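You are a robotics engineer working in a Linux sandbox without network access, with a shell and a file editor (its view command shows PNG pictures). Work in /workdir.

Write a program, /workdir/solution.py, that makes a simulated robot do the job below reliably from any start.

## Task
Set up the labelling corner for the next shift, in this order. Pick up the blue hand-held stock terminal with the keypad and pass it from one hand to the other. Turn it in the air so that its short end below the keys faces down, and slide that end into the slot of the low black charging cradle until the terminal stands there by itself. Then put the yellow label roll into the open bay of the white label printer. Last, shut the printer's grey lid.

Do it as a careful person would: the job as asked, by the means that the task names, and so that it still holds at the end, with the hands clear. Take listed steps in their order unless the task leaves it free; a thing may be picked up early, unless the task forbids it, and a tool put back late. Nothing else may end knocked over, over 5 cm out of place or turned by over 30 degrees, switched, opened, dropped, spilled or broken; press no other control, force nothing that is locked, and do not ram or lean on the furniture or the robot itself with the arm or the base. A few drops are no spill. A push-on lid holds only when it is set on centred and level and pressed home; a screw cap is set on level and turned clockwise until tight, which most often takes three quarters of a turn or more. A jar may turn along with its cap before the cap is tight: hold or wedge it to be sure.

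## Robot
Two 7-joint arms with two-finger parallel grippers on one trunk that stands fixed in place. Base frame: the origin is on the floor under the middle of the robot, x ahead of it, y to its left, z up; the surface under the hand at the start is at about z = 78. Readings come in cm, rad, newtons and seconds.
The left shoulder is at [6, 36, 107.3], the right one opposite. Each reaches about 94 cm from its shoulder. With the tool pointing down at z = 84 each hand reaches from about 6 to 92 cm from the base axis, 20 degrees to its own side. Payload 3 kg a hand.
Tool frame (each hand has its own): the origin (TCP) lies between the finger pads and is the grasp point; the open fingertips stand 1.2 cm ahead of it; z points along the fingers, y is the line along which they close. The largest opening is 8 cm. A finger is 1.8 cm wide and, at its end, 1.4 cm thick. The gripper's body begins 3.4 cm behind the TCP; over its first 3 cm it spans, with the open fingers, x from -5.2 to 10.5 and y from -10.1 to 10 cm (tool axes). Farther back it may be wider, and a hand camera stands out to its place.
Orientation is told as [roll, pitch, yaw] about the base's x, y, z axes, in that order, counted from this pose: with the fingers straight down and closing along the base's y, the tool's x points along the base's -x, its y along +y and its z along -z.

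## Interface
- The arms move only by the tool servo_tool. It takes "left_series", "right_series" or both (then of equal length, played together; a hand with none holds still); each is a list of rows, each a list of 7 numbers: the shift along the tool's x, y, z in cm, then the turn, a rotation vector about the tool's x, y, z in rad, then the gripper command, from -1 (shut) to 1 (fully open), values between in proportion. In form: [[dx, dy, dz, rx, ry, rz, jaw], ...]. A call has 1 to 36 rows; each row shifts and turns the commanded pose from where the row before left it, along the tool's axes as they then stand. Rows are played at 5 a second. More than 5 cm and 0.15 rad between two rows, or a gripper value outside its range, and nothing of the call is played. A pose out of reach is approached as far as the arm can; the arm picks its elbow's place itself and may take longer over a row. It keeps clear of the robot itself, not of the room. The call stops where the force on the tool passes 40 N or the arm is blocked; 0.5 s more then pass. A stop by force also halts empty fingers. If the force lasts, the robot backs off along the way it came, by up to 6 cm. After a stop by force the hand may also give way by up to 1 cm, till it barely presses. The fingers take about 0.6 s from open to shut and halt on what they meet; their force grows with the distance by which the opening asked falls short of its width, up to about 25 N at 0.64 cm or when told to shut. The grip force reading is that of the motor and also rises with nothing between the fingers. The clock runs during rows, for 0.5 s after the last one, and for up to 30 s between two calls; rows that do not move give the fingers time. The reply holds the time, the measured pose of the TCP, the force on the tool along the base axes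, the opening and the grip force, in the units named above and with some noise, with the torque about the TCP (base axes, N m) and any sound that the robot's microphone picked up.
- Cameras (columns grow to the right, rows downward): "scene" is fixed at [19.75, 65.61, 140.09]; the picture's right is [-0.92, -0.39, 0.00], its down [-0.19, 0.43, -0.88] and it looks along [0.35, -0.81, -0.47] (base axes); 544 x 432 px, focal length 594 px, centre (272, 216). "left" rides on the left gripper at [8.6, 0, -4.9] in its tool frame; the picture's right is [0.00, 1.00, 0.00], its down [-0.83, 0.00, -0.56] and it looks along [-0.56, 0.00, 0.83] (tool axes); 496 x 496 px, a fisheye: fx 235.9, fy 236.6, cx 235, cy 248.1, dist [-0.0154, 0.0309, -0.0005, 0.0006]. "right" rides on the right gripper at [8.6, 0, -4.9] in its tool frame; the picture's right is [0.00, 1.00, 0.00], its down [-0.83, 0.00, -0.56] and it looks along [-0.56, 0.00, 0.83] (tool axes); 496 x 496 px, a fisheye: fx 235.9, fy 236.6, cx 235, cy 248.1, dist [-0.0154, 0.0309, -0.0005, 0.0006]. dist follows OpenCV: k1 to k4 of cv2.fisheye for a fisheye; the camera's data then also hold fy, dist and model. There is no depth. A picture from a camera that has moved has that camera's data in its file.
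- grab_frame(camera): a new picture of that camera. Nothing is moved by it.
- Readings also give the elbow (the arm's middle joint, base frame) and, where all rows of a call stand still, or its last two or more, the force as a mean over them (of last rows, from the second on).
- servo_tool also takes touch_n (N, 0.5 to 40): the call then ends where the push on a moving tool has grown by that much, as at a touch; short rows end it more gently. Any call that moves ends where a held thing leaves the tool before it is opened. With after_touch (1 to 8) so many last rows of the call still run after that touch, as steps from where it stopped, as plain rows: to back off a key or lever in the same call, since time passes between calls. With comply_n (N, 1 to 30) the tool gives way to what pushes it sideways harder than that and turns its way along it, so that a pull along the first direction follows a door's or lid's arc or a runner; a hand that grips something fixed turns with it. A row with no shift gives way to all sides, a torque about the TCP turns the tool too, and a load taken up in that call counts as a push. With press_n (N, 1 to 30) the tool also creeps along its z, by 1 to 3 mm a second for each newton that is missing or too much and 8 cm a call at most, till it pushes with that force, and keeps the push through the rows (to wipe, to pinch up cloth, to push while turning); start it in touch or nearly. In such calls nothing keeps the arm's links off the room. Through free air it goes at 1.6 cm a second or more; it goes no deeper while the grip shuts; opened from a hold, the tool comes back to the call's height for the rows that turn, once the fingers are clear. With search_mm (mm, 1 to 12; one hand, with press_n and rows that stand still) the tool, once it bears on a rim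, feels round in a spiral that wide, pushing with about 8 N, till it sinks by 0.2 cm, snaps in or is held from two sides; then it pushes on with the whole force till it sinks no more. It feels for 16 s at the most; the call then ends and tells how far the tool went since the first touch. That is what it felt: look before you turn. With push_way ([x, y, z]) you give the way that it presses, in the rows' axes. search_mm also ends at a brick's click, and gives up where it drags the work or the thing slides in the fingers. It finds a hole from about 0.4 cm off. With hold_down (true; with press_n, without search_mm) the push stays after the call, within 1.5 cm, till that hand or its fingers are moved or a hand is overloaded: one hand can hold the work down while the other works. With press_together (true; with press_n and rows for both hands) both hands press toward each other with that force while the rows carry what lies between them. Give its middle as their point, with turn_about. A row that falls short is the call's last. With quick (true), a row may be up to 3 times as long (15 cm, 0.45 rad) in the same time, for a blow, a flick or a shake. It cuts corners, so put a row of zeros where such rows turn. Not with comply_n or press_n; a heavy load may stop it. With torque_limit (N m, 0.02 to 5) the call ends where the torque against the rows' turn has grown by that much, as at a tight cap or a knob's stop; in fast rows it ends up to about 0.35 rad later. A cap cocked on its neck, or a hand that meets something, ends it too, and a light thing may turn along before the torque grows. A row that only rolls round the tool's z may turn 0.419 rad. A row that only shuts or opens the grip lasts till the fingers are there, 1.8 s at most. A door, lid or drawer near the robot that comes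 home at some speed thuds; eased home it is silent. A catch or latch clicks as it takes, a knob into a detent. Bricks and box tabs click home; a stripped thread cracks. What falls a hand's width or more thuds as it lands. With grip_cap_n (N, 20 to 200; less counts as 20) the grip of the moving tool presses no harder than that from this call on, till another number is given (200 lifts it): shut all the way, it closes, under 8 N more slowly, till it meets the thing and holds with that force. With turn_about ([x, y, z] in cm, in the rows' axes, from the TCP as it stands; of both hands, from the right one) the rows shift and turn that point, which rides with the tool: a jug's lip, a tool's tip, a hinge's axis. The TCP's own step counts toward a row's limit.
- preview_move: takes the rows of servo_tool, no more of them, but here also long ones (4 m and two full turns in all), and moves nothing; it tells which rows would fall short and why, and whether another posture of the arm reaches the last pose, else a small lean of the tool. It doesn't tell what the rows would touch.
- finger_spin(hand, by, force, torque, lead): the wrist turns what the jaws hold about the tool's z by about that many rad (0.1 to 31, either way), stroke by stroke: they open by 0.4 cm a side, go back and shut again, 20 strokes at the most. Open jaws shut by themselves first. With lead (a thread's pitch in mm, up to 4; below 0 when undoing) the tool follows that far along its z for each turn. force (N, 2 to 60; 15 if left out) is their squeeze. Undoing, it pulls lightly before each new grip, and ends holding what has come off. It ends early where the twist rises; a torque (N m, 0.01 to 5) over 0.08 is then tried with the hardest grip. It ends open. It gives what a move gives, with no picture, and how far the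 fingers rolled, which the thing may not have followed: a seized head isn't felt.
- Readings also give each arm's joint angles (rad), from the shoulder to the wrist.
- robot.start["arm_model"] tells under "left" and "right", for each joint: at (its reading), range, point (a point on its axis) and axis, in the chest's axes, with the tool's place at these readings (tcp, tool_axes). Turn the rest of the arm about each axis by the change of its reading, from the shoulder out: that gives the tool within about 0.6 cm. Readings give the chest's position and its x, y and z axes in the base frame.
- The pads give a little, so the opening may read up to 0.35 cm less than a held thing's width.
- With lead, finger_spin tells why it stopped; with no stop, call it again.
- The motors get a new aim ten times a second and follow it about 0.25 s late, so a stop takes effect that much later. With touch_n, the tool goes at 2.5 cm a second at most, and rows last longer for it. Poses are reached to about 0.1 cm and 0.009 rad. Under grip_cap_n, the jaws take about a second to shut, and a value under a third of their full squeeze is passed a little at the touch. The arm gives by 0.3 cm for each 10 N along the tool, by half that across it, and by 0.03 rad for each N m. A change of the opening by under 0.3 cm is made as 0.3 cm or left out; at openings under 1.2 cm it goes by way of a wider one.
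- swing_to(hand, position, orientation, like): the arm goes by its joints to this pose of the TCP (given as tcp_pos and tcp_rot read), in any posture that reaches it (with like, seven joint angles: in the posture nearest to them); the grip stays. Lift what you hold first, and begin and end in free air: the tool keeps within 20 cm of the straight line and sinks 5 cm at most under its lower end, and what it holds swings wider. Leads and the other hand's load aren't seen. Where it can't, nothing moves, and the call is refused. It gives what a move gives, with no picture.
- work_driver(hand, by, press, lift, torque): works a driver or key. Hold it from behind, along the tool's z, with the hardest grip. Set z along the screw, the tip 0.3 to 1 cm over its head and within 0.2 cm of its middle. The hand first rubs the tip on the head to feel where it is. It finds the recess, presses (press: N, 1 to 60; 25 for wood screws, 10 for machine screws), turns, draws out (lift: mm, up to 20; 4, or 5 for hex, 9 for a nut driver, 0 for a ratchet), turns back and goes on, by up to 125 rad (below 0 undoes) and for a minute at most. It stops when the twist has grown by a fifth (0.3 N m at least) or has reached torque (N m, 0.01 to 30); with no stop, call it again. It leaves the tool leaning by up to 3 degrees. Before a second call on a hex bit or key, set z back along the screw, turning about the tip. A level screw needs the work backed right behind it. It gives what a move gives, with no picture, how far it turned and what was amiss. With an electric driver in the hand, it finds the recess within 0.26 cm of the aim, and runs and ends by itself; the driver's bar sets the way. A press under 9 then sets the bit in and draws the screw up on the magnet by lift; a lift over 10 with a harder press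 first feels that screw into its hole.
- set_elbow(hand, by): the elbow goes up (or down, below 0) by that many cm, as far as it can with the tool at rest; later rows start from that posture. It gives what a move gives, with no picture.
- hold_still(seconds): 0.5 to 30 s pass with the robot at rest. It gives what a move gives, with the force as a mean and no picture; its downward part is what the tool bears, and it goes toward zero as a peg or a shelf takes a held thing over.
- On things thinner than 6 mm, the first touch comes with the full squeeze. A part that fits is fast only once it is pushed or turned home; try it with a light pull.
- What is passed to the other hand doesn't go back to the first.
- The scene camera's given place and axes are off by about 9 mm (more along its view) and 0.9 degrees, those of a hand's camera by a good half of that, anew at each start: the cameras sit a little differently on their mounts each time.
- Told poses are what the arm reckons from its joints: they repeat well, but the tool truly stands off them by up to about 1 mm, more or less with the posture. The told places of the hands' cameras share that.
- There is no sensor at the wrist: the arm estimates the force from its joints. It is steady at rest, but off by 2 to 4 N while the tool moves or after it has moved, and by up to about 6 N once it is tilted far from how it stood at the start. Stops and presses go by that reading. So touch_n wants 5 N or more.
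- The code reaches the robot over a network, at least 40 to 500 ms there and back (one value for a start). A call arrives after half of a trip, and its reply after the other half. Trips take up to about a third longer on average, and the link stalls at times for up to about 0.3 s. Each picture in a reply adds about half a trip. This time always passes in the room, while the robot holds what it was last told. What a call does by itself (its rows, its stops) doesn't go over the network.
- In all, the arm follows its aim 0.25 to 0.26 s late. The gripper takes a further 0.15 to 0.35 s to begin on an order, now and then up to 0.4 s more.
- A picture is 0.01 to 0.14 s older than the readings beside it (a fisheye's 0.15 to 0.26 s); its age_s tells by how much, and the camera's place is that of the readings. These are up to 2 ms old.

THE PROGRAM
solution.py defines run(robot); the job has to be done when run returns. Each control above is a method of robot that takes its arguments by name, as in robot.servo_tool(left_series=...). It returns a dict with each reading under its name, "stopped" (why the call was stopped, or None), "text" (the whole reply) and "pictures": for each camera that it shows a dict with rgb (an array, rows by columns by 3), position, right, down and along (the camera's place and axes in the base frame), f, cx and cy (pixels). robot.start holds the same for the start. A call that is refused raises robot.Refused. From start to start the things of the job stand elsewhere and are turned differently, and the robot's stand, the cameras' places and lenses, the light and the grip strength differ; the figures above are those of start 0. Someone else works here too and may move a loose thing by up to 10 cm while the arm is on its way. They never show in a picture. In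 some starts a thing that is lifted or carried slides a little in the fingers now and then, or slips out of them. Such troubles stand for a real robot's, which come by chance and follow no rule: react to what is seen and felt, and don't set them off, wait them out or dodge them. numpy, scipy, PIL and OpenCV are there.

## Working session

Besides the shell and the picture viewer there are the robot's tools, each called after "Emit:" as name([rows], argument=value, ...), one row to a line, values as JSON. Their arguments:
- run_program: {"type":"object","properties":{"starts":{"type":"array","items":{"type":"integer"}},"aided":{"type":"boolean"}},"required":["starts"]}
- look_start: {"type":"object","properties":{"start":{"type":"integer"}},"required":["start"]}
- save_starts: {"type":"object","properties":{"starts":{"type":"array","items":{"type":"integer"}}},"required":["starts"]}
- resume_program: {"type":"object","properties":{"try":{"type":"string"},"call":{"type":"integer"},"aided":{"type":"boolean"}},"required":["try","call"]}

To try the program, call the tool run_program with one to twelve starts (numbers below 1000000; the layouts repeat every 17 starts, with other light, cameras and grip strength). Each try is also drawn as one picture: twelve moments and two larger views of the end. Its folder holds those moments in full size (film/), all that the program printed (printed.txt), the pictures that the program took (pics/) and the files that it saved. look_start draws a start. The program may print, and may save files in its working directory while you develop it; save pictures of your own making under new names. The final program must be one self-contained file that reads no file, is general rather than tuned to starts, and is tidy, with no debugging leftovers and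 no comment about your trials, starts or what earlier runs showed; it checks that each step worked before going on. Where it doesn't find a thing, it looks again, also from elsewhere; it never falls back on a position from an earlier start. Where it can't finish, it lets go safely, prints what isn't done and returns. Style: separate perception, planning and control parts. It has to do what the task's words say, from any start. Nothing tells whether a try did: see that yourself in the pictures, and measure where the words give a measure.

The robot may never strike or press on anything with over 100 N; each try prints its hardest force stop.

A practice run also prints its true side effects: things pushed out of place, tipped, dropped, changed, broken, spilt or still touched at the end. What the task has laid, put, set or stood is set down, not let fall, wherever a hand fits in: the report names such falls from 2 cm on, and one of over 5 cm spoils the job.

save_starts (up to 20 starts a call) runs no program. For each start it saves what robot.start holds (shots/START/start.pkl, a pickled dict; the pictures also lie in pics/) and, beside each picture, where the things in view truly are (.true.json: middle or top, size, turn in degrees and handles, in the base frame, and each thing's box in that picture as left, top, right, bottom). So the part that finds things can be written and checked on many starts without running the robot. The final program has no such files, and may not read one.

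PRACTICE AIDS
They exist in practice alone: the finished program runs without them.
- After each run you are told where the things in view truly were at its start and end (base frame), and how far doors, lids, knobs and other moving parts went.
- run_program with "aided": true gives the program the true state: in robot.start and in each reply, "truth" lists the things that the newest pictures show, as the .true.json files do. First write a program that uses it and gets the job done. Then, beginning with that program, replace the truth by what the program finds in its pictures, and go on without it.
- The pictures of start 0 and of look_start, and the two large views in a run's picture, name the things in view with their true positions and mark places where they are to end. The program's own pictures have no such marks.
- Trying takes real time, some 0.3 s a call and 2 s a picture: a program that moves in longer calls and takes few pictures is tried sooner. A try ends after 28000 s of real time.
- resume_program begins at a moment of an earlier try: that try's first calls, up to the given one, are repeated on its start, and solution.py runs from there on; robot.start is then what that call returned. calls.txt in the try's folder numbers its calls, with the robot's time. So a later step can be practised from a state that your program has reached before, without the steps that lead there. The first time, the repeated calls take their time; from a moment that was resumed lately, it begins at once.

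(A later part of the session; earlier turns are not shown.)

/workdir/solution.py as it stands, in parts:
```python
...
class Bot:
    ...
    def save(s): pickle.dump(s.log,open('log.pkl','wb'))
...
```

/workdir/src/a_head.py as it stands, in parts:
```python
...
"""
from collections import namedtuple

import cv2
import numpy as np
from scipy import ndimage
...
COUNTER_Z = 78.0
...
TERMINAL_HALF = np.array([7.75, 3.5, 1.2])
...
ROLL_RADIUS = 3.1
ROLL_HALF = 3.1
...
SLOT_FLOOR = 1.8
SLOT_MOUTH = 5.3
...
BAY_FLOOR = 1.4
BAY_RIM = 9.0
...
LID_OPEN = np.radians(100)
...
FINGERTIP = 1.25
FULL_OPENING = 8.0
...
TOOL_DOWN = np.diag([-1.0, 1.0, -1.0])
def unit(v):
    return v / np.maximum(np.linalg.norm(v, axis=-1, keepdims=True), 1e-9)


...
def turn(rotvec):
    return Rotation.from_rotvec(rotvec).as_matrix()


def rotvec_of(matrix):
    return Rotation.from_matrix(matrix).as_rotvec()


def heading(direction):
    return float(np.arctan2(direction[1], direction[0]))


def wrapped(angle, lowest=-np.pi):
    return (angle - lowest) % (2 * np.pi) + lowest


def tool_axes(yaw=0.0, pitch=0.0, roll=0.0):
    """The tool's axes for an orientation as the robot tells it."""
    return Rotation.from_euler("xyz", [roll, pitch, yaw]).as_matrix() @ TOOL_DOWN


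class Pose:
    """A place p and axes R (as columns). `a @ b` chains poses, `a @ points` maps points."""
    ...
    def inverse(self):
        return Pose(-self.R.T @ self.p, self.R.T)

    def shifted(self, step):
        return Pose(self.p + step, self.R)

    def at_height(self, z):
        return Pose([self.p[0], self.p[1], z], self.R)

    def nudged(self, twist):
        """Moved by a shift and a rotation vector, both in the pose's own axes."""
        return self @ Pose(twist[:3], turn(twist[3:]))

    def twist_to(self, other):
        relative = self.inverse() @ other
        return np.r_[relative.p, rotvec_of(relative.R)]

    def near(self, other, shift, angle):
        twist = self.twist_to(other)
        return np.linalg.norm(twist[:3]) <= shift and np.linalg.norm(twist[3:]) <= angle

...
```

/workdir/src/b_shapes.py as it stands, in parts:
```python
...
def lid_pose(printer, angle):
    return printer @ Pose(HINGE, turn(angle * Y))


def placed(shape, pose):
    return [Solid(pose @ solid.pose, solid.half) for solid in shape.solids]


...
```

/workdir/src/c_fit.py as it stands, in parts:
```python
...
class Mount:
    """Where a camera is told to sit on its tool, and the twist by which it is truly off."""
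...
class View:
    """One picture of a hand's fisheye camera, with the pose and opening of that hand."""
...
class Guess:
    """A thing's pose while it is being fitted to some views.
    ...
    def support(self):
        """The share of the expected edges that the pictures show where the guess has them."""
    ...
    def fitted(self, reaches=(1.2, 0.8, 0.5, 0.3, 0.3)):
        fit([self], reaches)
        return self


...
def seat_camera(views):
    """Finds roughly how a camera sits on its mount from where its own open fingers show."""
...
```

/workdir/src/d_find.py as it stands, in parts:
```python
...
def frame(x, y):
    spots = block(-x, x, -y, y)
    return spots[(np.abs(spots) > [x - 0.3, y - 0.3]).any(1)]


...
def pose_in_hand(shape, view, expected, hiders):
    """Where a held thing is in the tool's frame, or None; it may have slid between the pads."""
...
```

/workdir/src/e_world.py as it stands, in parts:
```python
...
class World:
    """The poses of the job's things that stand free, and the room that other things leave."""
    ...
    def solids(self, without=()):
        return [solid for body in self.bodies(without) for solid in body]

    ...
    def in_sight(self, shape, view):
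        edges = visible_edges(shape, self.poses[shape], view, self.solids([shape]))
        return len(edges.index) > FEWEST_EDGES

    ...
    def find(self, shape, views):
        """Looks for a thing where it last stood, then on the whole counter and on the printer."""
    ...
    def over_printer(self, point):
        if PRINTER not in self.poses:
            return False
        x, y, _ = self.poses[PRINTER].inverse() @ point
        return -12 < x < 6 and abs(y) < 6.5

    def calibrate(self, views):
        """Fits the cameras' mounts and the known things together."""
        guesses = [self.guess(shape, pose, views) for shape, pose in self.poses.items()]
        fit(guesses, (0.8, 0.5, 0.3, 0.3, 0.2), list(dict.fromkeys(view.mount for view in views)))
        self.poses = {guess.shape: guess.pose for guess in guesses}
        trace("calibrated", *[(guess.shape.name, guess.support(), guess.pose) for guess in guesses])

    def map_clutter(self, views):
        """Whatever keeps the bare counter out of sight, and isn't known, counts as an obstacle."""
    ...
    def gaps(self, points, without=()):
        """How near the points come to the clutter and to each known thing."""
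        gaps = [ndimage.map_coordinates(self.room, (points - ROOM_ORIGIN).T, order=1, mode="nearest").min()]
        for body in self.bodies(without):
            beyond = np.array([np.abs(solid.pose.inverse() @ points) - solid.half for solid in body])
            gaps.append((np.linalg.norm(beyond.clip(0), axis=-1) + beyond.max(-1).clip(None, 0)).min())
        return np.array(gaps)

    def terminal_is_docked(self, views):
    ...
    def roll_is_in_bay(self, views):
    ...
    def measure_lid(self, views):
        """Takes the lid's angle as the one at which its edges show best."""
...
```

```bash
cd /workdir && cat > src/f_plan.py <<'E'
# ======================================================================================
# Planning
# ======================================================================================

MARGIN = 2.5
LOWEST_YAW = {"left": np.radians(-255), "right": np.radians(-105)}


def station(position, yaw=0.0, pitch=0.0, roll=0.0):
    return Pose(position, tool_axes(*np.radians([yaw, pitch, roll])))


# Poses high over the counter from which a hand's camera overlooks it, and where a hand waits.
LOOKOUTS = {
    "left": [station((52, 24, 108), -15, -8), station((62, 22, 104), -70, 5), station((58, 9, 104), 0, 10, -20),
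             station((42, 12, 106), 0, 20), station((48, 0, 106), -30, 10)],
    "right": [station((44, -20, 108), 0, 22), station((57, -24, 106), 0, -3), station((52, -14, 104), 60, 15),
              station((57, -2, 104), -25, 5), station((38, 2, 104), 20, 15), station((38, -32, 106), 0, 10)]}
FIRST_LOOKS = {"left": 3, "right": 4}
PARKING = {"left": station((44, 36, 112), -20), "right": station((42, -28, 112), 20)}

# A way to take a thing: the tool's pose in the thing's frame, the thing's width between the
# fingers, and how much less it is liked than the best one.
Grip = namedtuple("Grip", "tool width dislike")


def box_points(low, high, gap=1.7):
    ticks = [np.linspace(a, b, int(np.ceil(abs(b - a) / gap)) + 1) for a, b in zip(low, high)]
    return np.stack(np.meshgrid(*ticks), -1).reshape(-1, 3)


def hand_points(opening, load=None, held=None):
    """Points all over a hand and what it holds, in the tool's frame."""
    parts = [box_points((-3.2, -10.2, -9.0), (3.2, 10.2, -3.4)), box_points((-5.2, -2.5, -9.0), (10.5, 2.5, -3.4)),
             box_points((-6.0, -6.0, -24.0), (6.0, 6.0, -12.0), 3.0)]
    for side in (-1, 1):
        parts += [box_points((-0.9, side * opening / 2, -1.0), (0.9, side * (opening / 2 + 1.4), FINGERTIP)),
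                  box_points((-1.0, side * opening / 2, -3.4), (1.0, side * (opening / 2 + 2.6), -2.0))]
    if load:
        parts.append(held @ body_points(load))
    return np.concatenate(parts)


def body_points(shape):
    half = TERMINAL_HALF if shape is TERMINAL else np.array([2.7, 2.7, ROLL_HALF])
    return box_points(-half, half)


def between(start, end, step, swing):
    """Poses from start (left out) to end, at most `step` cm and `swing` rad apart."""
    rotvec = rotvec_of(end.R @ start.R.T)
    count = max(1, int(np.ceil(max(np.linalg.norm(end.p - start.p) / step, np.linalg.norm(rotvec) / swing))))
    return [Pose(start.p + part * (end.p - start.p), turn(part * rotvec) @ start.R)
            for part in np.arange(1, count + 1) / count]


def crowding(world, poses, points, without=()):
    """0 where the points keep their margin from everything at all these poses, else more."""
    cloud = np.concatenate([pose @ points for pose in poses])
    into_counter = max(0.0, COUNTER_Z + 0.15 - cloud[:, 2].min())
    return (np.clip(MARGIN - world.gaps(cloud, without), 0.0, None) ** 2).sum() + 100 * into_counter


def wrist_yaw(side, pose):
    return wrapped(heading(-pose.R[:, 0]), LOWEST_YAW[side])


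def turning_stops(side, start, end):
    """The stops on the way to `end` that keep a wide turn within the wrist's range."""
    swing = wrist_yaw(side, end) - wrist_yaw(side, start)
    upright = start.R[2, 2] < -0.6 and end.R[2, 2] < -0.6
    if not upright or abs(swing) < 2.4:
        return [end]
    return [Pose((start.p + end.p) / 2, turn(swing / 2 * Z) @ start.R), end]


def clear_way(world, side, start, end, points):
    """Stops that lead from start to end, rising as little as keeps the hand off everything."""
    ways = []
    for rise in (0.0, 2.0, 4.0, 7.0, 10.0, 14.0, 19.0, 25.0):
        height = min(start.p[2], end.p[2]) + rise
        first, last = (pose.at_height(max(pose.p[2], height)) for pose in (start, end))
        stops = [first] + turning_stops(side, first, last)
        crossing = [pose for a, b in zip(stops, stops[1:]) for pose in between(a, b, 2.5, 0.2)]
        cost = crowding(world, crossing, points)
        ways.append((cost + 0.08 * rise, stops + [end]))
        if cost == 0:
            break
    return min(ways, key=lambda way: way[0])[1]


def lookout_over(point):
    return Pose([np.clip(point[0] - 2, 34, 64), np.clip(point[1], -30, 22), COUNTER_Z + 25], tool_axes(0.0, 0.1))


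def grip_from_above(place, up, camera_side, lean):
    return Pose(place, np.column_stack([camera_side, np.cross(camera_side, up), -up]) @ turn(np.radians(lean) * Y))


def terminal_grips(pose, for_passing):
    """Grips that keep off the keys and leave free the end that is needed next."""
    axis = np.abs(pose.R[2]).argmax()
    up = np.eye(3)[axis] * np.sign(pose.R[2, axis])
    flat = axis == 2
    width, top = (2 * TERMINAL_HALF[1], 0.5) if flat else (2 * TERMINAL_HALF[2], 1.8)
    if for_passing:
        places, leans = ((-1.2, -0.5, -2.5, -4.0) if flat else (-5.8,)), (8, 0, -8)
    else:
        places, leans = (4.6, 5.5), (38, 30, 20, 10)
    return [Grip(grip_from_above(along * X + (top + rise) * up, up, -X, lean), width, 0.3 * (i + j) + 2 * rise)
            for i, along in enumerate(places) for j, lean in enumerate(leans) for rise in (0.0, 0.2, 0.5)]


def roll_grips(pose, side, liked_yaw):
    """Shallow grips, because the fingers reach only a little way into the bay."""
    up = pose.R[2]
    if abs(up[2]) > 0.9:
        yaws = np.arange(LOWEST_YAW[side], LOWEST_YAW[side] + 5.4, np.radians(7.5))
        depth = 0.6
    else:
        yaws = wrapped(heading(pose.R[:, 2]) + np.array([-0.5, 0.5]) * np.pi, LOWEST_YAW[side])
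        depth = 0.9
    return [Grip(pose.inverse() @ Pose(pose.p + (ROLL_HALF - depth) * Z, tool_axes(yaw)), 2 * ROLL_RADIUS,
                 0.8 * abs(yaw - liked_yaw)) for yaw in yaws]


def ranked_grips(world, shape, grips):
    """The grips, the roomiest and best liked first."""
    points = hand_points(FULL_OPENING)

    def cost(grip):
        tool = world.poses[shape] @ grip.tool
        return grip.dislike + crowding(world, [tool.shifted(rise * Z) for rise in (0, 3, 6, 10)], points, [shape])

    return sorted(grips, key=cost)


def taking_pose(terminal):
    """The second hand's grip on the faces of the terminal's screen end, in the terminal's frame."""
    upper_face = np.sign(terminal.R[2, 2])
    return Pose((TERMINAL_HALF[0] - 2.6) * X, np.column_stack([upper_face * Y, -upper_face * Z, -X]))


def meeting_places(world, held):
    """Poses of the terminal for the pass: low, over bare counter, screen end to the left hand."""
    places = []
    for x, y, flip in product((42, 38, 46, 34), (0, 4, -4, 8, -8), (0.0, np.pi)):
        axes = turn(np.radians(25) * X) @ turn(np.pi / 2 * Z) @ turn(flip * X)
        terminal = Pose((x, y, COUNTER_Z + 16), axes)
        giver, taker = terminal @ held.inverse(), terminal @ taking_pose(terminal)
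        if giver.R[2, 2] > 0.3 or giver.R[0, 2] < -0.7:
            continue
        cost = (crowding(world, [giver], hand_points(FULL_OPENING))
                + crowding(world, [taker, taker.nudged([0, 0, -7, 0, 0, 0])], hand_points(FULL_OPENING))
                + 0.3 * crowding(world, [Pose((x, y, COUNTER_Z + 2), turn(np.pi / 2 * Z))], body_points(TERMINAL)))
        places.append((cost + 0.04 * np.hypot(x - 42, y), terminal))
    return [terminal for _, terminal in sorted(places, key=lambda place: place[0])]


def docking_stops(world, seat, held):
    """Tool poses: upright well before the cradle, just before it, over the slot, and seated."""
    cradle = world.poses[CRADLE]
    seated = cradle @ seat @ held.inverse()
    over = seated.shifted((SLOT_MOUTH - SLOT_FLOOR + 1.0) * Z)
    return [over.shifted(-22 * cradle.R[:, 0] + 2 * Z), over.shifted(-5.5 * cradle.R[:, 0]), over, seated]


def loading_stops(world, held, short_by):
    """Tool poses: before the printer, over the bay, and with the roll on the bay's floor."""
    printer = world.poses[PRINTER]
    axes = printer.R @ TOOL_DOWN
    down = Pose(printer @ [-short_by, 0.0, BAY_FLOOR + ROLL_HALF] - axes @ (held.p * [1, 0, 1]), axes)
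    over = down.shifted((BAY_RIM - BAY_FLOOR + 1.8) * Z)
    return [over.shifted(-18 * printer.R[:, 0]), over, down]


def lid_contact(printer, angle, radius, off, across, axes):
    """The tool's pose with its fingertips `off` above the lid's outer face."""
    return Pose(lid_pose(printer, angle) @ [-radius, across, off] - FINGERTIP * axes[:, 2], axes)


def lid_strokes(printer, side):
    """Ways to hook shut fingers behind the open lid and draw it down, the plainest first."""
    own_side = 1 if side == "left" else -1
    for pitch, yaw, across in ((-25, 0, 0), (-30, 15, 2), (-38, 20, 3), (-45, 25, 3)):
        def stop(angle, off):
            part = min(1.0, angle / np.radians(70))
            axes = printer.R @ tool_axes(*np.radians([-own_side * yaw * part, pitch * part]))
            return lid_contact(printer, angle, 10.2, off, own_side * across * part, axes)
        behind = stop(LID_OPEN, 2.8)
        yield [behind.shifted(4.5 * Z), behind] + [stop(np.radians(a), 1.5) for a in (90, 70, 50, 30, 10)]


def setting_down_places(world, side, shape, held):
    """Tool poses that stand a held thing on bare counter, the roomiest first."""
    axes = tool_axes(0.0) @ held.R
    axis = np.abs(axes[2]).argmax()
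    up = axes[:, axis] * np.sign(axes[2, axis])
    level = turn(unit(np.cross(up, Z)) * np.arccos(min(up[2], 1.0))) @ tool_axes(0.0)
    points = hand_points(FULL_OPENING, shape, held)
    height = COUNTER_Z - (body_points(shape) @ (level @ held.R).T + level @ held.p)[:, 2].min()
    own_side = 1 if side == "left" else -1
    places = [Pose((x, own_side * y, height), level) for x, y in product((42, 36, 48), (6, 12, 0, -6))]
    return sorted(places, key=lambda place: crowding(world, [place.shifted(0.5 * Z)], points))


E
cat > src/g_hand.py <<'E'
# ======================================================================================
# Control: one hand
# ======================================================================================

# The longest shift and turn of a row.
BRISK, STEADY, SLOW, CREEP = (3.5, 0.13), (2.2, 0.1), (0.8, 0.06), (0.25, 0.03)
MOST_ROWS = 36
LIGHT_TOUCH = 8.0


class Setback(Exception):
    """Something went wrong that another attempt may mend."""


class Hand:
    """Moves one arm, takes its pictures and keeps track of what it holds."""

    def __init__(self, robot, side):
        self.robot, self.side, self.reply = robot, side, robot.start
        self.mount = Mount(robot.start["pictures"][side], self.pose)
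        self.asked_opening = FULL_OPENING
        self.load = self.held = self.load_width = None
        self.heard_click = False

    @property
    def pose(self):
        roll, pitch, yaw = self.reply[f"{self.side}_tcp_rot"]
        return Pose(self.reply[f"{self.side}_tcp_pos"], tool_axes(yaw, pitch, roll))

    @property
    def opening(self):
        return self.reply[f"{self.side}_grip_width"]

    @property
    def points(self):
        return hand_points(self.opening, self.load, self.held)

    def _rows(self, poses):
        jaw = 2 * self.asked_opening / FULL_OPENING - 1
        return [[*map(float, a.twist_to(b)), float(jaw)] for a, b in zip([self.pose] + poses, poses)]

    def _note(self, reply):
        self.reply = reply
        self.heard_click |= "click" in str(reply.get("heard"))
        if self.load and self.opening < self.load_width - 0.8:
            lost, self.load = self.load, None
            raise Setback(f"the {lost.name} slipped out of the {self.side} hand")

    def _play(self, poses, **options):
        """Plays one call and tells whether it ran to its end."""
        try:
            reply = self.robot.servo_tool(**{f"{self.side}_series": self._rows(poses)}, **options)
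        except self.robot.Refused as refusal:
            raise Setback(f"a move of the {self.side} hand was refused ({refusal})") from None
        trace("play", self.side, len(poses), poses[-1], options, reply)
        self._note(reply)
        return not reply["stopped"]

    def can_reach(self, *stops):
        poses = [pose for a, b in zip([self.pose, *stops], stops) for pose in between(a, b, 25.0, 1.0)]
        try:
            reply = self.robot.preview_move(**{f"{self.side}_series": self._rows(poses)})
        except self.robot.Refused:
            return False
        trace("preview", self.side, stops[-1], reply["text"])
        return "fall short" not in reply["text"]

    def feel(self, *stops, pace=SLOW, touch=LIGHT_TOUCH):
        """Moves through the stops until something is touched, and tells whether it was."""
        poses = [pose for a, b in zip([self.pose, *stops], stops) if not a.near(b, 0.03, 0.003)
                 for pose in between(a, b, *pace)]
        options = {"touch_n": touch} if touch else {}
        for first in range(0, len(poses), MOST_ROWS):
            if not self.pose.near(poses[first], pace[0] + 1.2, pace[1] + 0.018):
                poses.insert(first, between(self.pose, poses[first], *pace)[0])
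            if not self._play(poses[first:first + MOST_ROWS], **options):
                return True
        return False

    def go(self, *stops, pace=None):
        """Moves through free air to the last stop."""
        pace = pace or (STEADY if self.load else BRISK)
        stopped = self.feel(*stops, pace=pace, touch=None)
        if not stopped and not self.pose.near(stops[-1], 0.2, 0.015):
            stopped = self.feel(stops[-1], pace=pace, touch=None)
        if stopped or not self.pose.near(stops[-1], 1.0, 0.06):
            raise Setback(f"the {self.side} hand didn't get where it should")

    def rise(self, by, pace=None):
        self.go(self.pose.shifted(by * Z), pace=pace)

    def press(self, force, rows=6, **options):
        self._play([self.pose] * rows, press_n=force, **options)

    def set_opening(self, opening):
        self.load, self.asked_opening = None, opening
        self._play([self.pose] * 4)

    def take(self, shape, held, width):
        """Shuts the fingers and tells whether they now hold something of that width."""
        self.set_opening(0.0)
        if abs(self.opening - width) > 0.45:
            return False
        self.load, self.held, self.load_width = shape, held, self.opening
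        return True

    def look(self, pause=0.5):
        self._note(self.robot.hold_still(seconds=pause))
        picture = self.robot.grab_frame(camera=self.side)["pictures"][self.side]
        return View(picture, self.mount, self.pose, self.opening)


E
cat > src/h_job.py <<'E'
# ======================================================================================
# Control: the job
# ======================================================================================

ATTEMPTS = 6


class Impasse(Exception):
    """The job can't be carried on."""


class Job:
    """The right hand picks things up and shuts the lid; the left one takes over and docks the terminal."""

    def __init__(self, robot):
        self.left, self.right = Hand(robot, "left"), Hand(robot, "right")
        self.world = World()
        self.overviews = []
        self.passed = False

    # ---- Getting about and looking ---------------------------------------------------

    def way(self, hand, goal):
        return clear_way(self.world, hand.side, hand.pose, goal, hand.points)

    def travel(self, hand, goal):
        hand.go(*self.way(hand, goal))

    def park(self, hand):
        if not hand.pose.near(PARKING[hand.side], 2.0, 0.2):
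            self.travel(hand, PARKING[hand.side])

    def overview(self, hand, pose):
        self.travel(hand, pose)
        self.overviews.append(hand.look())
        return self.overviews[-1]

    def locate(self, hand, shape, near=None):
        """Looks for a thing, first over `near`, then from one place after the other."""
        self.park(self.left if hand is self.right else self.right)
        views = []
        for pose in ([] if near is None else [lookout_over(near)]) + LOOKOUTS[hand.side]:
            views.append(self.overview(hand, pose))
            if self.world.find(shape, views[-1:]) or (len(views) > 1 and self.world.find(shape, views[-3:])):
                return
        raise Impasse(f"the {shape.name} isn't to be found where it can be taken or used")

    def refresh(self, view, *shapes):
        """Takes note of things in this view that may have been moved."""
        for shape in shapes:
            if shape in self.world.poses and self.world.in_sight(shape, view):
                self.world.find(shape, [view])

    def check_load(self, hand):
        """Looks how the held thing lies in the fingers now."""
        view = hand.look()
        held = pose_in_hand(hand.load, view, hand.held, self.world.solids())
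        if held:
            hand.held = held
        return view

    def survey(self):
        self.park(self.right)
        for hand in (self.left, self.right):
            hand.set_opening(FULL_OPENING)
            seat_camera([self.overview(hand, pose) for pose in LOOKOUTS[hand.side][:FIRST_LOOKS[hand.side]]])
            if hand is self.left:
                self.park(hand)
        missing = [shape for shape in (PRINTER, CRADLE, TERMINAL, ROLL) if not self.world.find(shape, self.overviews)]
        if self.world.poses:
            self.world.calibrate(self.overviews)
        for shape in missing:
            if not self.world.find(shape, self.overviews):
                self.locate(self.left if shape is CRADLE else self.right, shape)
        self.world.map_clutter(self.overviews)

    # ---- Picking up ------------------------------------------------------------------

    def choose_grip(self, hand, shape, grips, suits):
        for grip in ranked_grips(self.world, shape, grips)[:25]:
            tool = self.world.poses[shape] @ grip.tool
            if hand.can_reach(*self.way(hand, tool.shifted(10 * Z)), tool) and suits(grip):
                return grip
        raise Impasse(f"the {shape.name} lies where the {hand.side} hand can't take it")

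    def close_in(self, hand, shape, grip):
        """Brings the open fingers just over the thing, and tells whether it has stayed put."""
        for height in (10.0, 3.5):
            planned = self.world.poses[shape]
            stop = (planned @ grip.tool).shifted(height * Z)
            hand.go(*(self.way(hand, stop) if height > 5 else [stop]))
            view = hand.look()
            if not self.world.find(shape, [view]):
                del self.world.poses[shape]
                self.locate(hand, shape, planned.p)
                return False
            if height > 5:
                self.refresh(view, ROLL if shape is TERMINAL else PRINTER)
            if not planned.near(self.world.poses[shape], 1.0, 0.12):
                print(f"The {shape.name} isn't where it was; planning anew.")
                hand.rise(10.0 - height)
                self.world.map_clutter(self.overviews + [view])
                return False
        return True

    def pick(self, hand, shape, propose, suits=lambda grip: True):
        """Takes a thing that rests on something and lifts it clear."""
        hand.set_opening(FULL_OPENING)
        if shape not in self.world.poses:
            self.locate(hand, shape, hand.pose.p)
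        blocked = []
        for _ in range(ATTEMPTS):
            grips = [grip for grip in propose(self.world.poses[shape])
                     if not any(grip.tool.near(other.tool, 0.9, 0.2) for other in blocked)]
            grip = self.choose_grip(hand, shape, grips or propose(self.world.poses[shape]), suits)
            if not self.close_in(hand, shape, grip):
                continue
            tool = self.world.poses[shape] @ grip.tool
            hand.go(tool.shifted(3.2 * Z))
            if hand.feel(tool) and not hand.pose.near(tool, 0.5, 0.05):
                print(f"The {hand.side} hand met something on its way to the {shape.name}.")
                blocked.append(grip)
            elif hand.take(shape, grip.tool.inverse(), grip.width):
                self.check_load(hand)
                if hand.held.near(grip.tool.inverse(), 1.0, 0.15):
                    del self.world.poses[shape]
                    hand.rise(6.0)
                    return
            hand.set_opening(FULL_OPENING)
            hand.rise(10.0)
        raise Impasse(f"the {hand.side} hand gets no hold of the {shape.name}")

    # ---- The terminal ----------------------------------------------------------------

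    def pass_terminal(self):
        giver, taker = self.right, self.left
        taker.set_opening(5.4)
        for terminal in meeting_places(self.world, giver.held)[:12]:
            grip = terminal @ taking_pose(terminal)
            giving_way = self.way(giver, terminal @ giver.held.inverse())
            if giver.can_reach(*giving_way) and taker.can_reach(grip.nudged([0, 0, -7, 0, 0, 0]), grip):
                break
        else:
            raise Impasse("the hands find no place to meet")
        giver.go(*giving_way)
        for distance in (9.0, 5.0):
            self.check_load(giver)
            grip = giver.pose @ giver.held @ taking_pose(terminal)
            stop = grip.nudged([0, 0, -distance, 0, 0, 0])
            taker.go(*(self.way(taker, stop) if distance > 6 else [stop]))
        self.check_load(giver)
        grip = giver.pose @ giver.held @ taking_pose(terminal)
        taker.go(grip.nudged([0, 0, -4.6, 0, 0, 0]))
        taker.feel(grip)
        held = taker.pose.inverse() @ giver.pose @ giver.held
        if not (taker.pose.near(grip, 1.0, 0.1) and taker.take(TERMINAL, held, 2 * TERMINAL_HALF[2])):
            taker.set_opening(5.4)
            taker.go(taker.pose.nudged([0, 0, -8, 0, 0, 0]))
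            raise Setback("the left hand missed the terminal")
        self.passed = True
        giver.set_opening(FULL_OPENING)
        giver.go(giver.pose.nudged([0, 0, -8, 0, 0, 0]), pace=STEADY)
        self.park(giver)

    def seat_within_reach(self, held):
        for seat in SEATS:
            stops = docking_stops(self.world, seat, held)
            if stops[-1].R[2, 2] < 0 and self.left.can_reach(*turning_stops("left", self.left.pose, stops[0]), *stops[1:]):
                return seat
        return None

    def slide_terminal_in(self):
        hand, world = self.left, self.world
        self.check_load(hand)
        seat = self.seat_within_reach(hand.held)
        if seat is None:
            raise Impasse("the left hand can't bring the terminal to the cradle")

        def stops_after_a_look():
            before = world.poses[CRADLE]
            view = self.check_load(hand)
            guess = Guess(CRADLE, before, [view], Z, ON_COUNTER,
                          world.solids([CRADLE]) + placed(TERMINAL, hand.pose @ hand.held)).fitted()
            trace("cradle", guess.support(), guess.pose)
            if guess.support() > 0.8 * SURE[CRADLE]:
                world.poses[CRADLE] = guess.pose
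            else:
                world.find(CRADLE, [view])
            return docking_stops(world, seat, hand.held)

        self.travel(hand, docking_stops(world, seat, hand.held)[0])
        hand.go(stops_after_a_look()[1])
        for attempt in range(4):
            _, before, over, seated = stops_after_a_look()
            hand.go(before.shifted(0.8 * (over.p - before.p)), pace=SLOW)
            _, before, over, seated = stops_after_a_look()
            hand.feel(over, seated.shifted(-0.8 * Z), pace=(0.5, 0.04))
            if attempt >= 2 and not hand.pose.near(seated, 0.6, 0.1):
                hand.press(10.0, search_mm=6.0, push_way=[float(part) for part in -Z @ hand.pose.R])
            self.check_load(hand)
            if (hand.pose @ hand.held).near(world.poses[CRADLE] @ seat, 0.7, 0.12):
                return
            print("The terminal didn't go down into the slot; lining it up again.")
            hand.go(hand.pose.at_height(over.p[2] + 0.5), pace=SLOW)
            hand.go(before)
        raise Impasse("the terminal doesn't go into the slot")

    def dock_terminal(self):
        if not self.passed:
            if not self.right.load:
                self.pick(self.right, TERMINAL, lambda pose: terminal_grips(pose, True))
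            self.pass_terminal()
        hand = self.left
        if not hand.load:
            if self.docked():
                return
            self.pick(hand, TERMINAL, lambda pose: terminal_grips(pose, False),
                      lambda grip: self.seat_within_reach(grip.tool.inverse()) is not None)
        self.slide_terminal_in()
        hand.set_opening(min(hand.opening + 2.8, FULL_OPENING))
        hand.go(hand.pose.nudged([0, 0, -6, 0, 0, 0]), pace=SLOW)
        hand.rise(4.0)
        if not self.docked():
            raise Setback("the terminal doesn't stand in the cradle")
        self.park(hand)

    def docked(self):
        front = self.world.poses[CRADLE] @ [-16.0, 0.0, 0.0]
        for pose in (Pose([*front[:2], COUNTER_Z + 28], tool_axes(0.0, -0.3)), LOOKOUTS["left"][0]):
            self.travel(self.left, pose)
            if self.world.terminal_is_docked([self.left.look()]):
                return True
        return False

    # ---- The roll and the lid --------------------------------------------------------

    def lower_roll(self):
        hand, world = self.right, self.world
        for short_by in (0.5, 1.1):
            stops = loading_stops(world, hand.held, short_by)
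            if hand.can_reach(*turning_stops("right", hand.pose, stops[0]), *stops[1:]):
                break
        self.travel(hand, hand.pose.at_height(stops[0].p[2]))
        self.travel(hand, stops[0])
        for stop in (1, 1):
            world.find(PRINTER, [self.check_load(hand)])
            stops = loading_stops(world, hand.held, short_by)
            hand.go(stops[stop])
        bottom = stops[2]
        hand.feel(bottom.shifted(3.0 * Z))
        hand.feel(bottom.shifted(-0.3 * Z), pace=CREEP, touch=6.0)
        if hand.pose.p[2] > bottom.p[2] + 1.9:
            hand.go(stops[1], pace=SLOW)
            hand.go(stops[0])
            raise Setback("the roll didn't go down into the bay")
        hand.set_opening(hand.opening + 0.4)
        hand.go(hand.pose.at_height(stops[1].p[2]), pace=SLOW)

    def loaded(self):
        printer = self.world.poses[PRINTER]
        for place, pitch in (((0.0, 0.0, 19.0), 0.0), ((-1.0, 0.0, 26.0), -0.2)):
            self.travel(self.right, Pose(printer @ place, printer.R @ tool_axes(0.0, pitch)))
            if self.world.roll_is_in_bay([self.right.look()]):
                return True
        return False

    def load_roll(self):
        hand = self.right
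        if not hand.load:
            if ROLL not in self.world.poses and self.world.over_printer(hand.pose.p) and self.loaded():
                return
            liked_yaw = self.world.poses[PRINTER].yaw
            self.pick(hand, ROLL, lambda pose: roll_grips(pose, hand.side, liked_yaw))
        self.lower_roll()
        if not self.loaded():
            raise Setback("the roll isn't in the bay")

    def shut_lid(self):
        hand, printer = self.right, self.world.poses[PRINTER]
        hand.set_opening(0.0)
        for stroke in lid_strokes(printer, hand.side):
            if hand.can_reach(*self.way(hand, stroke[0]), *stroke[1:]):
                break
        else:
            raise Impasse("the lid is out of reach")
        self.travel(hand, stroke[0])
        hand.feel(stroke[1])
        hand.heard_click = False
        hand.feel(*stroke[2:], touch=20.0)
        axes = printer.R @ TOOL_DOWN
        hand.go(lid_contact(printer, 0.15, 10.6, 1.2, 0.0, axes), pace=SLOW)
        hand.feel(lid_contact(printer, 0.0, 10.6, -0.6, 0.0, axes), pace=CREEP)
        for force in (14.0, 22.0, 30.0):
            if not hand.heard_click:
                hand.press(force)
        if not hand.heard_click:
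            hand.feel(hand.pose.shifted(-1.5 * Z), pace=CREEP, touch=None)
        latched = hand.heard_click
        hand.rise(6.0, SLOW)
        self.travel(hand, Pose(printer @ [-12.0, 0.0, 24.0], printer.R @ tool_axes(0.0, -0.1)))
        hand.set_opening(FULL_OPENING)
        self.world.measure_lid([hand.look()])
        if self.world.lid_angle > np.radians(8) or not latched:
            raise Setback("the lid hasn't latched")

    # ---- Seeing it through -----------------------------------------------------------

    def persist(self, step):
        for _ in range(ATTEMPTS):
            try:
                return step()
            except Setback as setback:
                print(f"Setback: {setback}; trying again.")
                last = setback
                self.withdraw()
        raise Impasse(str(last))

    def withdraw(self):
        """Takes the empty hands up and out of the way of whatever has come down."""
        for hand in (self.left, self.right):
            with suppress(Setback):
                if not hand.load and hand.pose.p[2] < COUNTER_Z + 24:
                    hand.go(hand.pose.nudged([0, 0, -4, 0, 0, 0]), pace=STEADY)
                    hand.go(hand.pose.at_height(max(hand.pose.p[2], COUNTER_Z + 25)))

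    def leave_safely(self):
        """Stands whatever is still held on bare counter, and takes the hands away."""
        for hand in (self.left, self.right):
            with suppress(Setback):
                if hand.load:
                    shape, held = hand.load, hand.held
                    place = setting_down_places(self.world, hand.side, shape, held)[0]
                    self.travel(hand, place.shifted(3 * Z))
                    hand.feel(place.shifted(-1.0 * Z), pace=CREEP, touch=6.0)
                    hand.set_opening(FULL_OPENING)
                    hand.rise(8.0, SLOW)
                    self.world.poses[shape] = place @ held
                self.park(hand)


def run(robot):
    job = Job(robot)
    steps = [("looking over the counter", job.survey), ("docking the terminal", job.dock_terminal),
             ("loading the roll", job.load_roll), ("shutting the lid", job.shut_lid)]
    try:
        while steps:
            job.persist(steps[0][1])
            steps.pop(0)
        print("Done: the terminal stands in its cradle, the roll is in the printer and the lid is shut.")
    except Impasse as impasse:
        print(f"Stopped because {impasse}. Not done: {', '.join(name for name, _ in steps)}.")
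    job.leave_safely()
E
python - <<'E'
s=open('/workdir/src/a_head.py').read()
s=s.replace("from collections import namedtuple\n","from collections import namedtuple\nfrom contextlib import suppress\nfrom itertools import product\n")
open('/workdir/src/a_head.py','w').write(s)
E
cat > dev/shim.py <<'E'


# ---- development shim ----
import pickle as _pickle, traceback as _tb, builtins as _b
np.set_printoptions(precision=2, suppress=True, linewidth=250)
_LOG = []; _CALLS = [0]; _T = [0.0]
def _fmt(x):
    if isinstance(x, Pose):
        e = Rotation.from_matrix(x.R).as_euler('xyz', degrees=True) if x.R[2, 2] > 0.2 or abs(x.R[2, 0]) > 0.95 else Rotation.from_matrix(x.R @ TOOL_DOWN).as_euler('xyz', degrees=True)
        return '<%.2f %.2f %.2f|%.1f %.1f %.1f>' % (*x.p, *e)
    if isinstance(x, (float, np.floating)): return '%.2f' % x
    if isinstance(x, tuple): return '(' + ' '.join(map(_fmt, x)) + ')'
    if isinstance(x, np.ndarray) and x.size > 100: return '[..]'
    return str(x)
def trace(*a):
    if a[0] == 'play':
        _, s, n, goal, opt, r = a
        a = ('play', s, n, goal, opt or '', 'err', np.array(r[s + '_tcp_pos']) - goal.p, 'w', r[s + '_grip_width'], 'F', np.array(r[s + '_force']), (r['stopped'] or '')[:75], r.get('heard') or '')
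    if a[0] == 'preview': a = (*a[:3], 'ok' if 'fall short' not in a[3] else a[3].replace('\n', ' ')[:260])
    if a[0] == 'clutter': np.save('clutter.npy', a[1].astype(np.uint8))
    with open('trace.txt', 'a') as f: _b.print('#%d t%.0f' % (_CALLS[0], _T[0]), *map(_fmt, a), file=f)
def print(*a):
    _b.print(*a); trace('PRINT', *a)
class _Spy:
    def __init__(s, robot): s._r = robot; s.start = robot.start; s.Refused = robot.Refused; _LOG.append(('start', {}, robot.start))
    def __getattr__(s, name):
        def call(**kw):
            try: r = getattr(s._r, name)(**kw)
            except s._r.Refused as e:
                _LOG.append((name, kw, str(e))); trace('REFUSED', name, str(e)[:300]); raise
            _CALLS[0] += 1; _T[0] = r.get('t', _T[0]); _LOG.append((name, kw, r))
            for t in r.get('truth') or []:
                if t['name'] in ('stock terminal', 'label roll'): trace('   TRUE', t['name'], t['centre'], t['yaw'], t['tilt'])
            return r
        return call
_run = run
def run(robot):
    try: _run(_Spy(robot))
    except Exception: trace(_tb.format_exc()); raise
    finally: _pickle.dump(_LOG, open('calls.pkl', 'wb'))
E
cat > build.sh <<'E'
#!/bin/bash
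# build.sh dev [extra] | final
cd /workdir
if [ "$1" = final ]; then cat src/[a-z]_*.py | grep -v '^ *trace(' > solution.py
else cat src/[a-z]_*.py $2 dev/shim.py > solution.py; fi
python -c "import solution" && wc -l solution.py
E
chmod +x build.sh; ./build.sh dev
```

```text
1514 solution.py
```

Emit:
run_program(starts=[0], aided=true)

```text
start 0: the program ran to its end; ended at 179 s after 144 calls; force stops 0; side effects: none; picture: runs/006_start0/film.png
truly, at the start (base frame, cm): stock terminal middle [44.8, 3.0, 79.2], turned -90.0 degrees; charging cradle well top [75.0, 15.0, 79.8], turned -90.0 degrees; label roll middle [49.5, -20.5, 81.1], turned -28.0 degrees; printer roll bay top [69.7, -1.0, 79.4], turned -90.0 degrees; printer lid middle [76.3, -1.0, 92.9], turned to 100.0 degrees (shut 0.0, open 100.0); printer power key middle [60.2, 3.0, 87.0], slid to -0.0 (shut 0.0, open 0.2); rubber stamp middle [45.0, -30.0, 81.9], turned -90.0 degrees; print key middle [60.2, -5.0, 87.0], slid to -0.0 (shut 0.0, open 0.2); charging cradle middle [75.0, 15.0, 81.8], turned -90.0 degrees; price checker middle [71.0, -25.0, 88.0], turned -90.0 degrees; kids wash bottle middle [60.2, -53.9, 90.8], turned -87.0 degrees; dome cap middle [57.0, -49.3, 86.1], turned 88.0 degrees; terminal one key middle [45.6, 4.8, 80.4], slid to -0.0 (shut 0.0, open 0.2); label printer middle [64.5, -1.0, 82.9], turned -90.0 degrees; terminal four key middle [44.1, 4.8, 80.4], slid to -0.0 (shut 0.0, open 0.2); price checker clear key middle [67.2, -27.8, 81.2], slid to -0.0 (shut 0.0, open 0.2)
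truly, at the end (base frame, cm): stock terminal middle [75.0, 14.8, 87.6], turned -91.0 degrees; charging cradle well top [75.0, 15.0, 79.8], turned -90.0 degrees; label roll middle [69.4, -0.9, 82.5], turned -44.0 degrees; printer lid middle [69.7, -1.0, 87.4], turned to -0.0 degrees (shut 0.0, open 100.0); rubber stamp middle [45.0, -30.0, 81.9], turned -90.0 degrees; dome cap middle [57.0, -49.3, 86.1], turned 88.0 degrees; kids wash bottle middle [60.2, -53.9, 90.8], turned -87.0 degrees; print key middle [60.2, -5.0, 87.0], slid to -0.0 (shut 0.0, open 0.2); price checker middle [71.0, -25.0, 88.0], turned -90.0 degrees; price checker clear key middle [67.2, -27.8, 81.2], slid to -0.0 (shut 0.0, open 0.2); price checker power key middle [67.2, -22.2, 81.2], slid to -0.0 (shut 0.0, open 0.2); kids wash bottle middle [64.5, -49.5, 86.1], turned 88.0 degrees; dome cap middle [67.7, -53.5, 91.1], turned -87.0 degrees; kids wash bottle middle [61.7, -51.1, 81.2], turned -100.0 degrees; terminal one key middle [73.9, 16.6, 88.4], slid to -0.0 (shut 0.0, open 0.2); terminal two key middle [73.9, 14.8, 88.4], slid to -0.0 (shut 0.0, open 0.2)
truly, parts that move: printer lid turns from 0 (shut) to 100 (open) degrees: 100 at the start, -0 to 100 on the way, -0 at the end; printer power key slides from 0 (shut) to 2 (open) mm: -0 at the start, -0 to -0 on the way, -0 at the end; print key slides from 0 (shut) to 2 (open) mm: -0 at the start, -0 to -0 on the way, -0 at the end; terminal one key slides from 0 (shut) to 2 (open) mm: -0 at the start, -0 to -0 on the way, -0 at the end; terminal four key slides from 0 (shut) to 2 (open) mm: -0 at the start, -0 to -0 on the way, -0 at the end; price checker clear key slides from 0 (shut) to 2 (open) mm: -0 at the start, -0 to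 -0 on the way, -0 at the end; price checker power key slides from 0 (shut) to 2 (open) mm: -0 at the start, -0 to -0 on the way, -0 at the end; terminal seven key slides from 0 (shut) to 2 (open) mm: -0 at the start, -0 to -0 on the way, -0 at the end
Done: the terminal stands in its cradle, the roll is in the printer and the lid is shut.
```

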